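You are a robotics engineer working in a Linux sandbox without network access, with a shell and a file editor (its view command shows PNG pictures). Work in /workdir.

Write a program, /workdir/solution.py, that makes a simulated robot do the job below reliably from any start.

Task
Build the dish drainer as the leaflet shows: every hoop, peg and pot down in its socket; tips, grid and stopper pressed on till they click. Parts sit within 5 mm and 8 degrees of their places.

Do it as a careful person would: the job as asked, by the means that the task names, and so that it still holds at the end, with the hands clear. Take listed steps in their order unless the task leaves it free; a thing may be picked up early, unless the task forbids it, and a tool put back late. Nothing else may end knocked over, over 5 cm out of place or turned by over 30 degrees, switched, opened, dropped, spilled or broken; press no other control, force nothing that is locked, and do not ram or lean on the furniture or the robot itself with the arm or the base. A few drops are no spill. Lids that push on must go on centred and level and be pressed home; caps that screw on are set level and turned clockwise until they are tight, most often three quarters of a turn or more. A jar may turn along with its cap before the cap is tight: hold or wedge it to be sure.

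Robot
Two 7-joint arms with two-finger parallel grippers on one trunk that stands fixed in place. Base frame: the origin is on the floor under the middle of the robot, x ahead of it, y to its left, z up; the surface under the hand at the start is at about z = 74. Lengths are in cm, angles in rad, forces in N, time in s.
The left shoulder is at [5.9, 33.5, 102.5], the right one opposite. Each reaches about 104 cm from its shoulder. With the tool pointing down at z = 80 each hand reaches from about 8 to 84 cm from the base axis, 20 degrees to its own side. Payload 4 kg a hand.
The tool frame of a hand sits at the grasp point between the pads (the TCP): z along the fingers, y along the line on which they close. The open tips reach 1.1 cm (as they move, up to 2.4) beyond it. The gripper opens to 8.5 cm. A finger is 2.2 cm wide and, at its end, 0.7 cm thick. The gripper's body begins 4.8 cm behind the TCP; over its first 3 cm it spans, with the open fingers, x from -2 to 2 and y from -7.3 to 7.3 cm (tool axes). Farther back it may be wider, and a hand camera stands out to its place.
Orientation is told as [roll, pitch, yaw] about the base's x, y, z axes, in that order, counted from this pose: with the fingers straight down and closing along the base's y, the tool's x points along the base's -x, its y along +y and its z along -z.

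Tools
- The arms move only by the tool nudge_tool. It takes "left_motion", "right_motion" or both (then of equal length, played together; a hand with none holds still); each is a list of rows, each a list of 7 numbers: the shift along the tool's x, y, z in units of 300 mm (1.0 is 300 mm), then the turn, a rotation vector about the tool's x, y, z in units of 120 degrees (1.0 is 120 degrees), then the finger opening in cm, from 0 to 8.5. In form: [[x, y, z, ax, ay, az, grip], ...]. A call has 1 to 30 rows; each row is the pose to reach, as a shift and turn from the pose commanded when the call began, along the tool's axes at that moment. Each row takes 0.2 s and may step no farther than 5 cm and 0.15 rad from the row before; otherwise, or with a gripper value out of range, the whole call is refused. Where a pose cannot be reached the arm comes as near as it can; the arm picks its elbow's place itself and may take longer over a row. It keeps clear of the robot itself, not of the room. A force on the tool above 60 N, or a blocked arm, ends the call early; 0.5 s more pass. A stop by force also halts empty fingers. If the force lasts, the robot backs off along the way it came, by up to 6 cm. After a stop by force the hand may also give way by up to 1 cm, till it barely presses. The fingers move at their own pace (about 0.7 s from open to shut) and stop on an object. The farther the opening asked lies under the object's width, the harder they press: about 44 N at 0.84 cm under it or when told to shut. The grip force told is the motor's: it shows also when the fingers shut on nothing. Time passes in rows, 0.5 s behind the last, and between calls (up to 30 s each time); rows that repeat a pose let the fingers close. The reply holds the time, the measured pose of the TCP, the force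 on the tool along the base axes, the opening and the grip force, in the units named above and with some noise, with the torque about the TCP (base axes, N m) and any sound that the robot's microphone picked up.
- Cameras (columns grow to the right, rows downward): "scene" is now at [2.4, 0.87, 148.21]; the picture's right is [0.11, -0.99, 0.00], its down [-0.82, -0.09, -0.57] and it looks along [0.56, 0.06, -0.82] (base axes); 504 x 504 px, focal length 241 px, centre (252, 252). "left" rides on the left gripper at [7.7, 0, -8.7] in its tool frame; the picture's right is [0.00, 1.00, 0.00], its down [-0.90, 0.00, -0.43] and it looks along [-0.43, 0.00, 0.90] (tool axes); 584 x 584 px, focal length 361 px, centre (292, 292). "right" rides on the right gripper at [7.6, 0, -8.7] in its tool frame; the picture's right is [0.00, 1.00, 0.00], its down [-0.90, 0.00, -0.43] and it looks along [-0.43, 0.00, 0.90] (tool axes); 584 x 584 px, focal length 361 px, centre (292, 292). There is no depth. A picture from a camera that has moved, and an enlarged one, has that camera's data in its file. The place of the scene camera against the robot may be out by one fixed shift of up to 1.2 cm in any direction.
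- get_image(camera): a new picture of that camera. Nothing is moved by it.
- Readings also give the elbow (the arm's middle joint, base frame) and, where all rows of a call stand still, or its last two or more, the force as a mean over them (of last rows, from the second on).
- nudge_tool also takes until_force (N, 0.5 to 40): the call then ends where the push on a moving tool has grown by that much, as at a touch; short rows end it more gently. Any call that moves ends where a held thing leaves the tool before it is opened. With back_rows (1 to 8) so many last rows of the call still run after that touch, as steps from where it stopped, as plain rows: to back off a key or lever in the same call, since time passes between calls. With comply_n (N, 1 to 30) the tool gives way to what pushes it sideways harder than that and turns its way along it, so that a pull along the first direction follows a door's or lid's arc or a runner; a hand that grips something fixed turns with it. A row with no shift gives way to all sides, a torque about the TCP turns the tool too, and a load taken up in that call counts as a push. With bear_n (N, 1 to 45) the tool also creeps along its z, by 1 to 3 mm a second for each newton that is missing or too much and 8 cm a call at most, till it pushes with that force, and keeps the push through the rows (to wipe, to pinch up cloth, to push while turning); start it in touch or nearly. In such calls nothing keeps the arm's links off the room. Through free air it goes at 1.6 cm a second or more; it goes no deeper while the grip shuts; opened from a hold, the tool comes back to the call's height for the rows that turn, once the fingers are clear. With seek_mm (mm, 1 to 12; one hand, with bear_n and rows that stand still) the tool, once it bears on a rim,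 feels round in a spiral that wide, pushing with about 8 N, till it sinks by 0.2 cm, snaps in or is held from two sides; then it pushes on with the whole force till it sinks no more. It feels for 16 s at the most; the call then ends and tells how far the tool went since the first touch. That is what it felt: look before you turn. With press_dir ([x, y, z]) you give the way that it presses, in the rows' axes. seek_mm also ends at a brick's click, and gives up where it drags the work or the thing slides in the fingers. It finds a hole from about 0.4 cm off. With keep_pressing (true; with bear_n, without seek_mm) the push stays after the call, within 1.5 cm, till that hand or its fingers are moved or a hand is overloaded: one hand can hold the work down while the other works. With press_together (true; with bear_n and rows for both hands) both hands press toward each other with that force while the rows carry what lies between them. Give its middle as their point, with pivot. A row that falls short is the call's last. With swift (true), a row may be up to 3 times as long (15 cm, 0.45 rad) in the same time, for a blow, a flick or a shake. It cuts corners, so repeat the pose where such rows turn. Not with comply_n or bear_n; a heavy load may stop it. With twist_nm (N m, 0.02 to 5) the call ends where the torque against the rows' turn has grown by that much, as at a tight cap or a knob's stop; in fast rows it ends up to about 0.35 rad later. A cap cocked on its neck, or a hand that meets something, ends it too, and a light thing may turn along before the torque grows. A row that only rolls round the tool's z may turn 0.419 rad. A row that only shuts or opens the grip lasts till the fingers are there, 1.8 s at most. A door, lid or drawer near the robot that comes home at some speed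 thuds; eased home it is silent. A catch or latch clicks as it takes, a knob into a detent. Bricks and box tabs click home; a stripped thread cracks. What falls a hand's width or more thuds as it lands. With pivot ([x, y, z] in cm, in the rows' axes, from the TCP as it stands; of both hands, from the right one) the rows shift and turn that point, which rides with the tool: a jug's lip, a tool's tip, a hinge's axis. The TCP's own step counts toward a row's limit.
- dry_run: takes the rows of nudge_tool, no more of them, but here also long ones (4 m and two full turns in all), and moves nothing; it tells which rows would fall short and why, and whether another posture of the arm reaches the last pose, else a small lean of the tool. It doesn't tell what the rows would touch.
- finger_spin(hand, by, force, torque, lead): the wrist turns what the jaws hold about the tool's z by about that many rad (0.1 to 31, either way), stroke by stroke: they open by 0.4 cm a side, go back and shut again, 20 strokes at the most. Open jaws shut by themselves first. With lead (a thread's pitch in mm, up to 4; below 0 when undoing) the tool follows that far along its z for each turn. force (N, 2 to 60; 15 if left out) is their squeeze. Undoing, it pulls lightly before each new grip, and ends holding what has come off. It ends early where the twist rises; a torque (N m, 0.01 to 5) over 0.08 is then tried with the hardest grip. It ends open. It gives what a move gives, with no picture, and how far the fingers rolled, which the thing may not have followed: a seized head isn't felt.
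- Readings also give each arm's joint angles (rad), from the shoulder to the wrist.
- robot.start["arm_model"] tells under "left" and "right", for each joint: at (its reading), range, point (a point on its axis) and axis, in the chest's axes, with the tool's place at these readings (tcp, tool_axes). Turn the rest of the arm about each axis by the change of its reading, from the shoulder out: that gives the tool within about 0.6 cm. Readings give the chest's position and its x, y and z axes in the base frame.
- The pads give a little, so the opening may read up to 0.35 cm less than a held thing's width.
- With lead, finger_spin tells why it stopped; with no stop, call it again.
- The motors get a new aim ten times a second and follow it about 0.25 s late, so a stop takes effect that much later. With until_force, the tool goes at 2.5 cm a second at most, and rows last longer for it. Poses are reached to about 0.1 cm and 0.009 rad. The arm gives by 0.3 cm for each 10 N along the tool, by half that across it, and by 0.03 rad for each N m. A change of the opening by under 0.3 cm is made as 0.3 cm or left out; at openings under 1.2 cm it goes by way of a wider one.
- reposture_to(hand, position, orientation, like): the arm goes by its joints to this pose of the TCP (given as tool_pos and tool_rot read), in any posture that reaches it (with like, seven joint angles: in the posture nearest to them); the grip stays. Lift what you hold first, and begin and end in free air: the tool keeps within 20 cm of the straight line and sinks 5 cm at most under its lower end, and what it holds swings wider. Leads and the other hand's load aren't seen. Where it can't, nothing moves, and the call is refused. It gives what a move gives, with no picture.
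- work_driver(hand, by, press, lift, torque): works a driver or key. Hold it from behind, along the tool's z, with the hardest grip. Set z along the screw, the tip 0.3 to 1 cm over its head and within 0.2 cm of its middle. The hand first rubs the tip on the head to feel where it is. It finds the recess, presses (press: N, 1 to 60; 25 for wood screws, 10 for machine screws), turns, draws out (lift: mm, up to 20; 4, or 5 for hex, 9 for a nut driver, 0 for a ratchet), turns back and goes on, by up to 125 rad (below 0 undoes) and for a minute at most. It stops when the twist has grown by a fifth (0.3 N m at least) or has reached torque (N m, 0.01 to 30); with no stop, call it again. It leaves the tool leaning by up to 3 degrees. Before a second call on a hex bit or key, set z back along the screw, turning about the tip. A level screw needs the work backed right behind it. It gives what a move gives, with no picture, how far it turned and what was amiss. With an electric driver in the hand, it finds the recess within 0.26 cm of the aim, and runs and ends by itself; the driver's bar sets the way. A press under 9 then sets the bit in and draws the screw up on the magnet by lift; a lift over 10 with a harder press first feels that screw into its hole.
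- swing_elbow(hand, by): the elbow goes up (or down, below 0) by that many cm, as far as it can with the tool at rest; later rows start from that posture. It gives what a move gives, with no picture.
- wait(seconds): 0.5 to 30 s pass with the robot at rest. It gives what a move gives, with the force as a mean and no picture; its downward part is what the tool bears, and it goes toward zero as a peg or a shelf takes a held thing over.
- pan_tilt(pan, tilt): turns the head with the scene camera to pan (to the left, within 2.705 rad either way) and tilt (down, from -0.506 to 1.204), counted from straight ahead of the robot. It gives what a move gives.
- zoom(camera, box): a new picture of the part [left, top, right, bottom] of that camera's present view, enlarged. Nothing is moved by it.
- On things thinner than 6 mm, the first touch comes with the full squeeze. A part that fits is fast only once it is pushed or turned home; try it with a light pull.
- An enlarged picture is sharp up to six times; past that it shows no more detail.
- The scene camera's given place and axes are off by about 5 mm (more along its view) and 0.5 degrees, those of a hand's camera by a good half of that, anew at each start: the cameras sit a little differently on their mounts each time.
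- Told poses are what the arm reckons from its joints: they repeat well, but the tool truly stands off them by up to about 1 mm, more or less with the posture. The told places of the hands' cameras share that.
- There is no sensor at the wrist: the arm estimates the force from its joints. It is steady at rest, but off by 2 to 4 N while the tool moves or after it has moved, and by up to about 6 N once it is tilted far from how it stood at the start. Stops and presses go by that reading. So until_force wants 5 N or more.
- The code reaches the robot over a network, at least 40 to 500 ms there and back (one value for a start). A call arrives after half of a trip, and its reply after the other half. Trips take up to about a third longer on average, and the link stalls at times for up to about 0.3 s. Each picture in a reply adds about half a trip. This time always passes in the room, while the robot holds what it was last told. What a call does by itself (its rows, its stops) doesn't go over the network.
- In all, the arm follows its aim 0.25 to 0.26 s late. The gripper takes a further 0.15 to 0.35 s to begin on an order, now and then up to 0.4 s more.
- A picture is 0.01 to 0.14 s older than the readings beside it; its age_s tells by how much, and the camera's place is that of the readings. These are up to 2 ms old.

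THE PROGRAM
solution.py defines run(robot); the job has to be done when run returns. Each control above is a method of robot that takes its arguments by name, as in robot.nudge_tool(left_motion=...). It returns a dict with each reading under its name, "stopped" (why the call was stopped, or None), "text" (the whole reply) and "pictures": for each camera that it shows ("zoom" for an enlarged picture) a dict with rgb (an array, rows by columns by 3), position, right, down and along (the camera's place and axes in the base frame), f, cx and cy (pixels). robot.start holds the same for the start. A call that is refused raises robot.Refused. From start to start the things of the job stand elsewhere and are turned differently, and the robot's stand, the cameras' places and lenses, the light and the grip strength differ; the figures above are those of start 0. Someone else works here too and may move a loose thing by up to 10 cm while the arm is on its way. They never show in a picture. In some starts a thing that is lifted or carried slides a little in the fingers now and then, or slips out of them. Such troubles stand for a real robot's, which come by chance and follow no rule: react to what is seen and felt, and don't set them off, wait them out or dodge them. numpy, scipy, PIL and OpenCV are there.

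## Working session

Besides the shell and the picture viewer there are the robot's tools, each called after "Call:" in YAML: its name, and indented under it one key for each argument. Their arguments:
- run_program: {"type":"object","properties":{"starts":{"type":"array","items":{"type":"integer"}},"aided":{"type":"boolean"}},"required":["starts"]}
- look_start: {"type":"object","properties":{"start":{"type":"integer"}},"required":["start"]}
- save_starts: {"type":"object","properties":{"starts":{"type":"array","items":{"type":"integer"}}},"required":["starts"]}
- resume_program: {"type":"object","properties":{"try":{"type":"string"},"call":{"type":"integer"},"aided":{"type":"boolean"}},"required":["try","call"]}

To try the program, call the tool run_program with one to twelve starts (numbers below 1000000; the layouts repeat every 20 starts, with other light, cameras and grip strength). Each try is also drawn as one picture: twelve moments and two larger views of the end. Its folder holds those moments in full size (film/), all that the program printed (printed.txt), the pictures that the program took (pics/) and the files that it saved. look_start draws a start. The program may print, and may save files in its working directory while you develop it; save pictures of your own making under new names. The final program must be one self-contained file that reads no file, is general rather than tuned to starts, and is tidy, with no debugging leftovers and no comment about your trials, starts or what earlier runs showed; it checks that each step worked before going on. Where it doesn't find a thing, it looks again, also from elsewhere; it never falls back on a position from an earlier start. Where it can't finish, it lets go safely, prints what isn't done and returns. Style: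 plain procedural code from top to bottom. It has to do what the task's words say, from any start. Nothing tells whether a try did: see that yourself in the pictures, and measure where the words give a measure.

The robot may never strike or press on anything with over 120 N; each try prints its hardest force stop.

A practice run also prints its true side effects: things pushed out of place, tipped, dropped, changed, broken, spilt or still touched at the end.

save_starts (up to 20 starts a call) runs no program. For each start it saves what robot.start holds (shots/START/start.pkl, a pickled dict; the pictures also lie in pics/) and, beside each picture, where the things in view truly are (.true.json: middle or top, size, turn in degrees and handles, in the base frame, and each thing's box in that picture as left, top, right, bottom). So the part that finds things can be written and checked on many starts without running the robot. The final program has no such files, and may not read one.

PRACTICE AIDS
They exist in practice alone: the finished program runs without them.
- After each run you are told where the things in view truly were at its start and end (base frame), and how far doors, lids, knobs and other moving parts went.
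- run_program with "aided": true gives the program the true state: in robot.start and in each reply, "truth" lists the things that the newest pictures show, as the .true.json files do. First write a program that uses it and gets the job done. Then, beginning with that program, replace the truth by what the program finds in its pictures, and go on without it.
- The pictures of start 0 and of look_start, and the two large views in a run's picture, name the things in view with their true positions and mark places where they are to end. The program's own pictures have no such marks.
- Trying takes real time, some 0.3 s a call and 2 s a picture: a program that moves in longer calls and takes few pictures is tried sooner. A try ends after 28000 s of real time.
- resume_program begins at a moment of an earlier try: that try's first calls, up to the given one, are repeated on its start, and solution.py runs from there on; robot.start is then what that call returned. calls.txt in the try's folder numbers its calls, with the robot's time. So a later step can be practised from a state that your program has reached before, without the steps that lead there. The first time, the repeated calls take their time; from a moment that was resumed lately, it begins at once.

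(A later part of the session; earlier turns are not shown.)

```bash
cd /workdir; wc -l src/*.py; cat build.sh; cat bd.sh
```

```text
    83 src/debug.py
    72 src/head.py
   553 src/job.py
   126 src/motion.py
   435 src/parts.py
   581 src/plan.py
   195 src/shapes.py
   211 src/sight.py
  2256 total
#!/bin/bash
# usage: build.sh [extra files...]  (debug build)
cd /workdir
cat src/head.py src/debug.py src/motion.py src/shapes.py src/sight.py src/parts.py src/plan.py src/job.py "$@" > solution.py
python3 -c "import ast;ast.parse(open('solution.py').read())" && wc -l solution.py
#!/bin/bash
# bd.sh COUNT SALT '["tip"]' : debug build with forced drops
sed "s/DROPCOUNT/$1/; s/DROPSALT/$2/; s/DROPKINDS/${3:-[]}/" drop.py > v/drop_.py; ./build.sh v/drop_.py
```

```bash
cd /workdir; cat src/job.py
```

```text
# ---------------------------------------------------------------- getting to know the table

def set_base(base):
    """Takes a new pose of the base, with all that is already built on it."""
    for part in seated_parts():
        part["pose"] = base @ inverse(WORLD["base"]) @ part["pose"]
    WORLD["base"] = base


def turn_head(pan):
    order("pan_tilt", pan=pan, tilt=0.9)
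    WORLD["head"] = snapshot("scene")
    return WORLD["head"]


def find_base(picture):
    """Finds the base in a head picture, and then its sockets in an enlarged one. Returns the sighting, or None."""
    base = find_base_roughly(picture)
    if base is None:
        return None
    picture = snapshot("scene", apply(base, box_round([0, 0, 1], [19, 14, 1])))
    tries = []
    for guess in (base, base @ pose(rotation=yawed(np.pi))):
        set_base(guess)
        tries.append((*socket_marks(picture, guess, 1.5, 0.06), guess))
    score, marks, base = max(tries, key=lambda attempt: attempt[0])
    note("base", [round(float(t[0]), 2) for t in tries], len(marks))
    if len(marks) < 6:
        return None
    set_base(fit_base(picture, marks, base))
    return picture, marks


def relocate():
    """Finds the base anew, in case it has been moved."""
    park_both()
    before = WORLD["base"]
    if find_base(snapshot("scene")) is None or gap_between(before, WORLD["base"])[0] < 0.4:
        set_base(before)
    else: note("BASE MOVED", WORLD["base"][:2, 3] - before[:2, 3])


def park_both():
    for hand in SIDE:
        park(hand)


def head_views():
    """Enlarged head pictures that cover the table, with both arms out of the way."""
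    park_both()
    return [snapshot("scene", box_round(WORLD["base"][:3, 3] + [x, y, 2], [17, 17, 3]))
            for x in (-10, 18) for y in (-48, -16, 16, 48)]


def overviews(point, count, hands=tuple(SIDE)):
    pictures = []
    for _ in range(count):
        pictures.append(look_at(point, [21, 21, 2], 45, pictures, hands, 0.37))
    return pictures


def explore():
    """Calibrates the cameras on the base and finds the table, the leaflet and the parts. Returns whether it could."""
    for hand in SIDE:
        if reading(hand, "joint angles")[6] < -1.5:
            straighten(hand)
        park(hand)
    wide, sighting = [turn_head(-0.6), turn_head(0.6)], None
    for pan in (0.05, 0.35, -0.25):
        sighting = sighting or find_base(turn_head(pan))
    if sighting is None:
        return False
    note_grey(sighting[0])
    find_table(wide + [WORLD["head"]])
    WORLD["leaflet"] = find_leaflet(WORLD["head"])
    middle = WORLD["base"][:3, 3]
    pictures, sightings = head_views(), [sighting]
    for hand, side in SIDE.items():
        views = [look_at(middle + 2 * UP, 30, distance, (), [hand], 0.35, side * twist)
                 for distance, twist in ((40, -1.7), (32, -0.55), (40, 0.6), (34, 1.7))]
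        note_grey(views[1])
        pictures += overviews(middle + [0, 33 * side, 2], 3, [hand])
        for picture in views + pictures[-3:]:
            marks = socket_marks(picture, WORLD["base"], 3, 0.04)[1]
            sightings += [(picture, marks)] * (len(marks) >= 6)
    calibrate(sightings)
    WORLD["leaflet"] = find_leaflet(WORLD["head"])
    take_stock(pictures)
    WORLD["unexplored"] = False
    for kind in ("tall hoop", "low hoop", "peg", "cutlery pot", "brush pot"):
        while missing(kind) and hunt(kind, middle):
            find_boards()
    return True


def surroundings(kind, frame, margin):
    """The middle of the part at this pose, and the half sizes of a box round it."""
    points = apply(frame, SURFACE[kind])
    return (points.min(0) + points.max(0)) / 2, np.ptp(points, axis=0) / 2 + [margin, margin, 0]


def examine(part):
    """Looks at a loose part closely from two sides. Returns whether it is there; its pose is then up to date."""
    kind = part["kind"]
    for _ in range(3):
        middle, half = surroundings(kind, part["pose"], 3)
        pictures = []
        for _ in range(2):
            pictures.append(look_at(middle, half, 22 + 1.3 * half.max(), pictures))
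        head = snapshot("scene", box_round(middle, half))
        forget(part)
        fits = [rest_pose(kind, "resting", pictures, [part["pose"]])]
        for mode in ("resting", "anyhow"):
            if mode == "resting" or best_of(fits)[0] < SURE[COLOUR[kind]]:
                for frames in itertools.islice(likely_places(kind, mode, pictures + [head], middle), 2):
                    fits.append(rest_pose(kind, mode, pictures, frames))
                    if best_of(fits)[0] > SURE[COLOUR[kind]]:
                        break
        score, frame = best_of(fits)
        note("examined", kind, [round(float(f[0]), 2) for f in fits], *(() if frame is None else (middle_of(kind, frame), round(np.degrees(tilt_of(frame))), truth_gap(kind, frame))))
        if score < 0.35:
            break
        part.update(pose=frame, examined=True)
        WORLD["parts"].append(part)
        if np.linalg.norm(surroundings(kind, frame, 0)[0] - middle) < 2.5:
            break
    if score < SURE[COLOUR[kind]] - 0.2:
        WORLD["ghosts"].append((kind, middle))
        forget(part)
    return score >= SURE[COLOUR[kind]] - 0.2


def hunt(kind, near):
    """Looks for a missing part: with the head all over the table, then with a hand. Returns the part, or None."""
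    note("hunt", kind, near)
    unexplored, WORLD["unexplored"] = WORLD["unexplored"], True
    pictures = head_views()
    relocate()
    known = [id(part) for part in WORLD["parts"]]
    take_stock(pictures)
    part = next((part for part in WORLD["parts"] if part["kind"] == kind and id(part) not in known and examine(part)), None)
    for place in [None, near] + [WORLD["base"][:3, 3] + [x, y, 0] for x, y in ((0, 0), (5, -35), (5, 35), (25, -30), (25, 30))]:
        if part is None and missing(kind):
            if place is not None:
                pictures += overviews(np.array([place[0], place[1], TABLE + 2]), 2)
            guesses = itertools.islice(likely_places(kind, "resting", pictures), 6)
            guesses = sorted(guesses, key=lambda frames: np.linalg.norm(middle_of(kind, frames[0]) - near))
            guesses = [new_part(kind, frames[0]) for frames in guesses[:2]]
            part = next((guess for guess in guesses if examine(guess)), None)
    WORLD["unexplored"] = unexplored
    return part


# ---------------------------------------------------------------- taking and letting go

def let_go(opening):
    """Opens the fingers and takes them clear of the part."""
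    hand, part, in_hand = (WORLD["held"][key] for key in ("hand", "part", "in_hand"))
    WORLD["held"] = None
    set_fingers(hand, opening)
    here = WORLD["aim"][hand]
    out = way_out(part["kind"], here, inverse(in_hand))
    move(hand, [shifted(here, out), within_reach(hand, shifted(here, 5 * out))], step=1.5)


def holding():
    """Whether the part is still between the fingers. One that slips out is marked as lost where that happened."""
    held = WORLD["held"]
    if held is not None:
        held["part"]["pose"] = tool_pose(held["hand"]) @ held["in_hand"]
        if reading(held["hand"], "opening") < 0.5 or "left the tool" in (WORLD["reading"].get("stopped") or ""):
            note("LOST", held["part"]["kind"], middle_of(held["part"]["kind"], held["part"]["pose"]))
            held["part"]["lost"] = True
            let_go(open_for(held["part"]["kind"], 0.8))
    return WORLD["held"] is not None


def pick(part, way):
    """Checks once more where the part is, takes it and lifts it. Returns whether it is in the hand."""
    kind, hand = part["kind"], way["hand"]
    part["pose"] = way["grasp"] @ inverse(way["hold"])
    if not travel(hand, lookout(hand, way["grasp"]), way["opening"]):
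        WORLD["shunned"].append((hand, way["grasp"]))
        return False
    views = blockers([snapshot(hand, box_round(*surroundings(kind, part["pose"], 2)))], part)
    prior = belief(part["pose"], [0.5, 0.5, 0.02], [0.01, 0.01, 0.04], pivot=middle_of(kind, part["pose"]))
    frame = fit_part(kind, views, prior, (0.8, 0.5, 0.3, 0.2))
    score, weight = match(kind, views, frame)
    note("before grasp", kind, (frame - part["pose"])[:3, 3], round(score, 2), round(weight, 2), truth_gap(kind, frame))
    if weight > 0.2 and score < 0.4 or gap_between(frame, part["pose"])[0] > 0.8:
        WORLD["shunned"] += [(hand, way["grasp"])] * ("examined" in part)
        return False
    grasp = frame @ way["hold"]
    part["pose"] = frame
    top = apply(frame, SURFACE[kind])[:, 2].max()
    tips = apply(grasp, [0, 0, finger_length(GRIPS[kind][0])])[2] - 1.1 * abs(grasp[2, 0])
    out = way_out(kind, grasp, way["hold"])
    travel(hand, shifted(grasp, np.clip(top - tips + 0.8, 1.5, 6) * out))
    move(hand, [grasp], step=0.5, rest=1, until_force=9)
    short = (tool_pose(hand) - grasp)[:3, 3] @ out
    if short < 0.4:
        WORLD["held"] = dict(hand=hand, part=part, in_hand=inverse(shifted(grasp, short * out)) @ frame)
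        if abs(set_fingers(hand, 0) - GRIPS[kind][0] + 0.1) < 0.45:
            move(hand, [shifted(WORLD["aim"][hand], 3 * UP)], step=0.8)
            return holding()
        let_go(way["opening"])
    else:
        move(hand, [shifted(WORLD["aim"][hand], 4 * out)], step=1.5)
    note("missed", kind, short, reading(hand, "opening"))
    WORLD["shunned"].append((hand, grasp))
    return False


def set_down(goal):
    """Lays the held part on the table at the goal, or right below the hand if it cannot get there."""
    hand, part, in_hand = (WORLD["held"][key] for key in ("hand", "part", "in_hand"))
    if goal is not None and travel(hand, shifted(goal, 2.5 * UP) @ inverse(in_hand)):
        goal = goal @ inverse(in_hand)
    else:
        goal = shifted(WORLD["aim"][hand], (TABLE - lowest(part["kind"], tool_pose(hand) @ in_hand)) * UP)
    if holding():
        move(hand, [goal], step=0.4, until_force=9)
    if holding():
        let_go(open_for(part["kind"], 1.6))


def shove(part):
    """Pushes a part that cannot be taken where it lies out into the open."""
    plan = plan_shove(part)
    note("SHOVE", plan and (plan[0], plan[1][:3, 3], plan[2]))
    if plan is None:
        return
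    hand, tool, stroke = plan
    if travel(hand, shifted(tool, 3 * UP), 0.0):
        move(hand, [tool], step=0.4, until_force=8)
        start = shifted(WORLD["aim"][hand], 0.1 * UP)
        move(hand, [start, shifted(start, stroke)], step=0.4, until_force=8)
        moved = (tool_pose(hand) - start)[:3, 3]
        part["pose"] = shifted(part["pose"], 0.8 * moved * [1, 1, 0])
        move(hand, [shifted(WORLD["aim"][hand], 4 * UP - 0.5 * unit(stroke))], step=1.5)


# ---------------------------------------------------------------- seating a part

def anchored_views(hand, middle, half):
    """A hand and a head picture of a place on the base, both tied to the sockets that they show.

    Returns them with the hand's true offset from its told place, or None if the base is not where it was."""
    scene = snapshot("scene", np.r_[box_round(middle, half), apply(WORLD["base"], box_round(UP, [15, 10, 1]))])
    score, marks = socket_marks(scene, WORLD["base"], 0.8, 0.016)
    if score > 0.2 and len(marks) >= 4:
        set_base(fit_base(scene, marks, WORLD["base"]))
    close = snapshot(hand, box_round(middle, half))
    close_score, close_marks = socket_marks(close, WORLD["base"], 0.6)
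    offset = np.zeros(3)
    if close_score > 0.2 and close_marks:
        offset[:2] = least_squares(lambda xy: np.r_[xy / 0.2, socket_misses(
            close, close_marks, WORLD["base"], shifted(eye(close), [*xy, 0])) / 0.04], offset[:2], loss="soft_l1").x
        close["told"], close["arms"] = shifted(close["told"], offset), placed(pose(offset), close["arms"])
    note("  anchor", round(float(score), 2), len(marks), round(float(close_score), 2), len(close_marks), offset[:2], WORLD["base"][:2, 3])
    if max(score, close_score) < 0.2:
        fits = [match(part["kind"], blockers([scene, close], part), part["pose"]) for part in seated_parts()]
        note("  in place", np.round(fits, 1).tolist())
        if sum(weight * (score - 0.3) for score, weight in fits) <= 0:
            return None
    return [close, scene], offset


def refit_seated(part, pictures, rise):
    """Fits a part that should be in its seat, free to lean a little and to rise so far. Returns (score, weight)."""
    kind, seat = part["kind"], seat_pose(part["place"])
    views = blockers(pictures, part)
    prior = belief(seat, [0.04, 0.04, rise], [0.025, 0.025, 0.005])
    fits = [fit_part(kind, views, prior, (0.6, 0.4, 0.25, 0.2), shifted(seat, lift * UP))
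            for lift in ([0, 0.7, 1.4] if rise > 0.3 else [0])]
    part["pose"] = max(fits, key=lambda frame: match(kind, views, frame)[0])
    return match(kind, views, part["pose"])


def as_shown(part, picture, lean):
    """The part's pose, moved level till it agrees with this one picture."""
    kind, frame = part["kind"], part["pose"]
    prior = belief(frame, [0.5, 0.5, 0.003], [lean, lean, 0.003], pivot=apply(frame, [0, 0, HEIGHT[kind]]))
    return fit_part(kind, blockers([picture], part), prior, (0.4, 0.25, 0.15, 0.15))


def sight_held_part(step, touch):
    """Measures the held part against its seat. Returns the tool pose that would seat it, or None.

    The touch is the tool's height at which a tip was felt to rest on top of its peg, if that is known."""
    hand, part, in_hand = (WORLD["held"][key] for key in ("hand", "part", "in_hand"))
    kind = part["kind"]
    middle, half = surroundings(kind, part["pose"], 2)
    seen = anchored_views(hand, middle - UP, np.maximum(half + UP, [4, 4, 2]))
    if seen is None:
        return relocate()
    pictures, offset = seen
    tool = shifted(tool_pose(hand), offset)
    expected = part["pose"] = tool @ in_hand
    carrier = part_at((CARRIER.get(kind), step[1]))
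    if carrier is not None:
        score = refit_seated(carrier, pictures, 0.03)
        note("  carrier", np.round(score, 2), truth_gap(carrier["kind"], carrier["pose"]))
    views = blockers(pictures, part)
    pads = apply(tool, [0, 0, finger_length(GRIPS[kind][0]) - 0.6])
    axes = yawed(np.arctan2(-tool[0, 1], tool[1, 1]))
    spin = 0.06 if abs(in_hand[1, 1]) > 0.7 else 0.008
    guesses = [(0.0, 0.0, [0.12, 0.04, 0.08], 0.015, (0.5, 0.3, 0.2, 0.15)),
               (0.04, 0.65, [0.12, 0.04, 0.4], 0.02, (0.6, 0.4, 0.2, 0.15)),
               (0.1, 0.0, [0.6, 0.04, 0.6], 0.05 if HEIGHT[kind] < 3 else 0.2, (1.2, 0.8, 0.5, 0.3, 0.2, 0.15))]
    fits = []
    for doubt, slide, shifts, swing, reaches in guesses:
        prior = belief(shifted(expected, -slide * UP), shifts, [0.008, swing, spin], axes, pads)
        frame = fit_part(kind, views, prior, reaches)
        fits.append((match(kind, views, frame)[0] - doubt, frame))
    score, part["pose"] = best_of(fits)
    note("  held", kind, [round(float(f[0]), 2) for f in fits], (part["pose"] - expected)[:3, 3] @ axes, round(gap_between(part["pose"], expected)[1], 2), truth_gap(kind, part["pose"]))
    seat = seat_pose(step)
    if touch is not None:
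        before = part["pose"][:3, 3] - seat[:3, 3]
        part["pose"][2, 3] = seat[2, 3] + DEPTH[kind] + tool[2, 3] - touch
        part["pose"] = as_shown(part, pictures[0], 0.003)
        seat[:2, 3] = apply(as_shown(carrier, pictures[0], 0.02), [0, 0, HEIGHT["peg"] - DEPTH[kind]])[:2]
        note("  as shown", part["pose"][:3, 3] - seat[:3, 3] - before, "T", relative_truth(part, carrier, part["pose"][:3, 3] - seat[:3, 3]))
    WORLD["held"]["in_hand"] = inverse(tool) @ part["pose"]
    if score < 0.3:
        return None
    if "hoop" in kind:
        seat = min(spins(kind, seat), key=lambda frame: gap_between(frame, part["pose"])[1])
    else:
        seat = pose(seat[:3, 3], turn(np.cross(part["pose"][:3, 2], seat[:3, 2])) @ part["pose"][:3, :3])
    return shifted(seat @ inverse(WORLD["held"]["in_hand"]), -offset)


def press(hand, force, lowest_height):
    """Pushes straight down from a touch, harder step by step, till it clicks. Returns whether it did."""
    start, clicks, push = tool_pose(hand), WORLD["clicks"], np.zeros(3)
    while WORLD["clicks"] == clicks and push[2] < force and tool_pose(hand)[2, 3] > lowest_height:
        drift = (start - tool_pose(hand))[:2, 3] + push[:2] / 80
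        if move(hand, [shifted(WORLD["aim"][hand], [*drift, -0.36])], step=0.13, pressing=True):
            break
        push = reading(hand, "ft_force") - WORLD["calm"]
    move(hand, [pose(tool_pose(hand)[:3, 3], start[:3, :3])], step=0.5, pressing=True)
    return WORLD["clicks"] > clicks


def touch_down(hand, goal):
    """Goes down gently towards the goal till something is felt. Returns how high above the goal that was."""
    WORLD["calm"] = reading(hand, "ft_force")
    move(hand, [goal], step=0.12, until_force=7.5)
    return tool_pose(hand)[2, 3] - goal[2, 3]


def feel_peg(hand, end):
    """Rests the held tip's rim on its peg, well off centre. Returns the tool's height there, or None."""
    aside = shifted(end, 0.65 * unit(end[:3, 1] * [1, 1, 0]) + DEPTH["tip"] * UP)
    move(hand, [shifted(aside, 0.6 * UP)], rest=1)
    miss = touch_down(hand, shifted(aside, -0.6 * UP)) - 0.6
    note("  felt", round(miss, 2))
    move(hand, [shifted(WORLD["aim"][hand], 0.8 * UP)], step=0.5)
    return aside[2, 3] + miss if abs(miss) < 0.4 else None


def insert(step, goal):
    """Brings the held part over its seat, lines it up and puts it in. Returns whether it was let go there."""
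    hand, part = WORLD["held"]["hand"], WORLD["held"]["part"]
    kind, depth = part["kind"], DEPTH[part["kind"]]
    early = goal[2, 3] - seat_pose(step)[2, 3]
    end = shifted(goal, -early * UP) @ inverse(WORLD["held"]["in_hand"])
    clearing = (depth + 1.5) * UP - 1.5 * (kind == "tip") * unit(end[:3, 0] * [1, 1, 0])
    misses, touch = 0, None
    for _ in range(10):
        hover = shifted(end, clearing)
        arrived = travel(hand, hover)
        if not holding() or not arrived:
            return False
        end = sight_held_part(step, touch)
        if end is None:
            return False
        distance, swing = gap_between(shifted(end, clearing), hover)
        note("  correction", (shifted(end, clearing) - hover)[:3, 3], round(swing, 3))
        if distance > 0.9 or swing > 0.06:
            touch = None
            continue
        if kind == "tip" and touch is None:
            touch = feel_peg(hand, end)
            continue
        nudge = 0.2 * (misses > 1) * np.array([np.cos(2.2 * misses), np.sin(2.2 * misses), 0])
        move(hand, [shifted(end, nudge + (depth + 0.45) * UP)], rest=1)
        clicks = WORLD["clicks"]
        overshoot = 0.4 * (early < 0.1)
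        left = touch_down(hand, shifted(end, nudge + (early - overshoot) * UP)) + early - overshoot
        note("  inserted", kind, "left", round(left, 2))
        if not holding():
            return False
        entered = left < max(0.7 * depth, depth - 0.11 if kind in CLICKS else 0, early + 0.15)
        if kind in CLICKS and WORLD["clicks"] == clicks and (entered or kind != "tip" and left < depth + 0.2):
            press(hand, 48 if entered else 22, end[2, 3] - (0.8 if kind == "stopper" else 0.35))
        if entered or WORLD["clicks"] > clicks:
            part.update(place=step, clicked=WORLD["clicks"] > clicks)
            note("  clicked", part["clicked"], round(tool_pose(hand)[2, 3] - end[2, 3], 2))
            part["pose"] = seat_pose(step)
            let_go(GRIPS[kind][0] + 0.6)
            return True
        misses += 1
        if left > depth + 0.15 or misses % 3 == 0:
            touch = None
        move(hand, [shifted(WORLD["aim"][hand], 0.8 * UP)], step=0.5)
    return False


def press_home(part, force):
    """Presses a part that sits in its seat with the fingertips."""
    kind = part["kind"]
    opening = 4.3 if GRIPS[kind][0] > 5 else 0.0
    touch = plan_touch(apply(part["pose"], [0, 0, HEIGHT[kind]]), opening, part, UP, 2000)
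    if touch is None:
        return
    hand, tool = touch
    if not travel(hand, shifted(tool, 1.6 * UP), opening):
        WORLD["shunned"].append(touch)
        return
    clicks = WORLD["clicks"]
    deepest = tool[2, 3] + seat_pose(part["place"])[2, 3] - part["pose"][2, 3] - 0.6
    touch_down(hand, shifted(tool, (deepest - tool[2, 3]) * UP))
    if WORLD["clicks"] == clicks:
        press(hand, force, deepest)
    part["clicked"] |= WORLD["clicks"] > clicks
    note("  pressed", kind, part["clicked"], round(tool_pose(hand)[2, 3] - deepest - 0.6, 2))
    move(hand, [shifted(WORLD["aim"][hand], 2 * UP)], step=1.0)


def check_seated(part):
    """Looks at a part in its seat. Returns how high it stands above that, or None if it is not there."""
    kind, step = part["kind"], part["place"]
    middle, half = surroundings(kind, seat_pose(step), 2.5)
    half, earlier = np.maximum(half + UP, [5, 5, 2]), []
    for attempt in range(3):
        hand = WORLD["busy"]
        if attempt or hand is None or np.linalg.norm(tool_pose(hand)[:3, 3] - middle) > 15:
            earlier.append(look_at(middle, half, 28, earlier))
            hand = earlier[-1]["camera"]
        seen = anchored_views(hand, middle, half)
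        if seen is None:
            relocate()
            middle = surroundings(kind, seat_pose(step), 0)[0]
            continue
        score, weight = refit_seated(part, seen[0], 0.5)
        rise = part["pose"][2, 3] - seat_pose(step)[2, 3]
        note("checked", step, round(score, 2), round(weight, 2), "rise", round(rise, 2), truth_gap(kind, part["pose"]))
        if score > 0.45 and weight > 0.3:
            return rise
    return None


def next_part(kind, near, trusted):
    """The loose part of the kind to take next, with its pose checked; a missing one comes first. None if there is none."""
    for _ in range(3):
        if missing(kind) and kind not in WORLD["given up"]:
            part = hunt(kind, near)
            if part is not None:
                return part
            WORLD["given up"].add(kind)
        loose = [part for part in WORLD["parts"] if part["kind"] == kind and part["place"] is None]
        if not loose:
            return hunt(kind, near)
        part = min(loose, key=lambda part: (part["failures"] // 2, np.linalg.norm(middle_of(kind, part["pose"]) - near)))
        if trusted and stands_in_holder(kind, part["pose"]) or examine(part):
            return part
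        near = middle_of(kind, part["pose"])
        WORLD["given up"].discard(kind)
    return None


def install(step):
    """Does one step of the leaflet. Returns whether its part is seen and felt to be home."""
    kind = step[0]
    if kind in CARRIER and part_at((CARRIER[kind], step[1])) is None:
        return False
    WORLD["shunned"] = []
    last_seen, detours, presses = seat_pose(step)[:3, 3], 0, 0
    for attempt in range(14):
        note("==", step, attempt, WORLD["reading"]["time_s"])
        part = part_at(step)
        if part is not None:
            rise = check_seated(part)
            if rise is None:
                part.update(place=None, lost=True)
            elif rise < 0.3 and (kind not in CLICKS or part["clicked"] or presses > 1):
                return True
            elif presses > 2:
                return False
            else:
                presses += 1
                press_home(part, 50 if kind in CLICKS else 12 * presses)
        else:
            part = next_part(kind, last_seen, attempt == 0)
            if part is None:
                return False
            way = choose_way(part, step, detours)
            note("way", way and (way["hand"], way["detour"], round(float(way["cost"]), 1), "lean", np.degrees(np.arccos([-way["grasp"][2, 2], -way["end"][2, 2]])).round(), "to", round(np.degrees(tilt_of(way["goal"])))))
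            if way is None or not pick(part, way):
                part["failures"] += 1
                stuck = way is None and not WORLD["shunned"]
                if stuck or part["failures"] % 4 == 0 and "lost" not in part and examine(part):
                    shove(part)
                elif way is None:
                    park_both()
                    WORLD["shunned"] = []
            elif way["detour"]:
                set_down(way["goal"])
                detours += 1
            elif not insert(step, way["goal"]) and holding():
                set_down(plan_release(*table_goals(part, step)))
            if "lost" in part and gap_between(part["pose"], seat_pose(step))[0] < DEPTH[kind] + 2:
                del part["lost"]
                part.update(place=step, clicked=False, pose=seat_pose(step))
        last_seen = middle_of(kind, part["pose"])
        if "lost" in part:
            forget(part)
            WORLD["ghosts"], presses = [], 0
            WORLD["given up"].discard(kind)
    return False


def doubtful_steps():
    """The steps whose parts are not plainly home in a head picture of the whole drainer."""
    park_both()
    picture = snapshot("scene", apply(WORLD["base"], box_round(6 * UP, [17, 12, 6])))
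    steps = []
    for step in SEATS:
        part = part_at(step)
        score, weight = refit_seated(part, [picture], 0.03) if part else (0.0, 1.0)
        note("  final", step, round(score, 2), round(weight, 2))
        if weight > 0.2 and score < 0.45:
            steps.append(step)
    return steps


def run(robot):
    take_over(robot)
    set_up_cameras()
    undone = list(SEATS)
    if explore():
        undone = [step for step in SEATS if not install(step)]
        doubtful = doubtful_steps()
        undone = [step for step in SEATS if step in undone + doubtful and not install(step)]
    park_both()
    for kind, k in undone:
        print("Not done:", kind, k + 1)
    summary()
```

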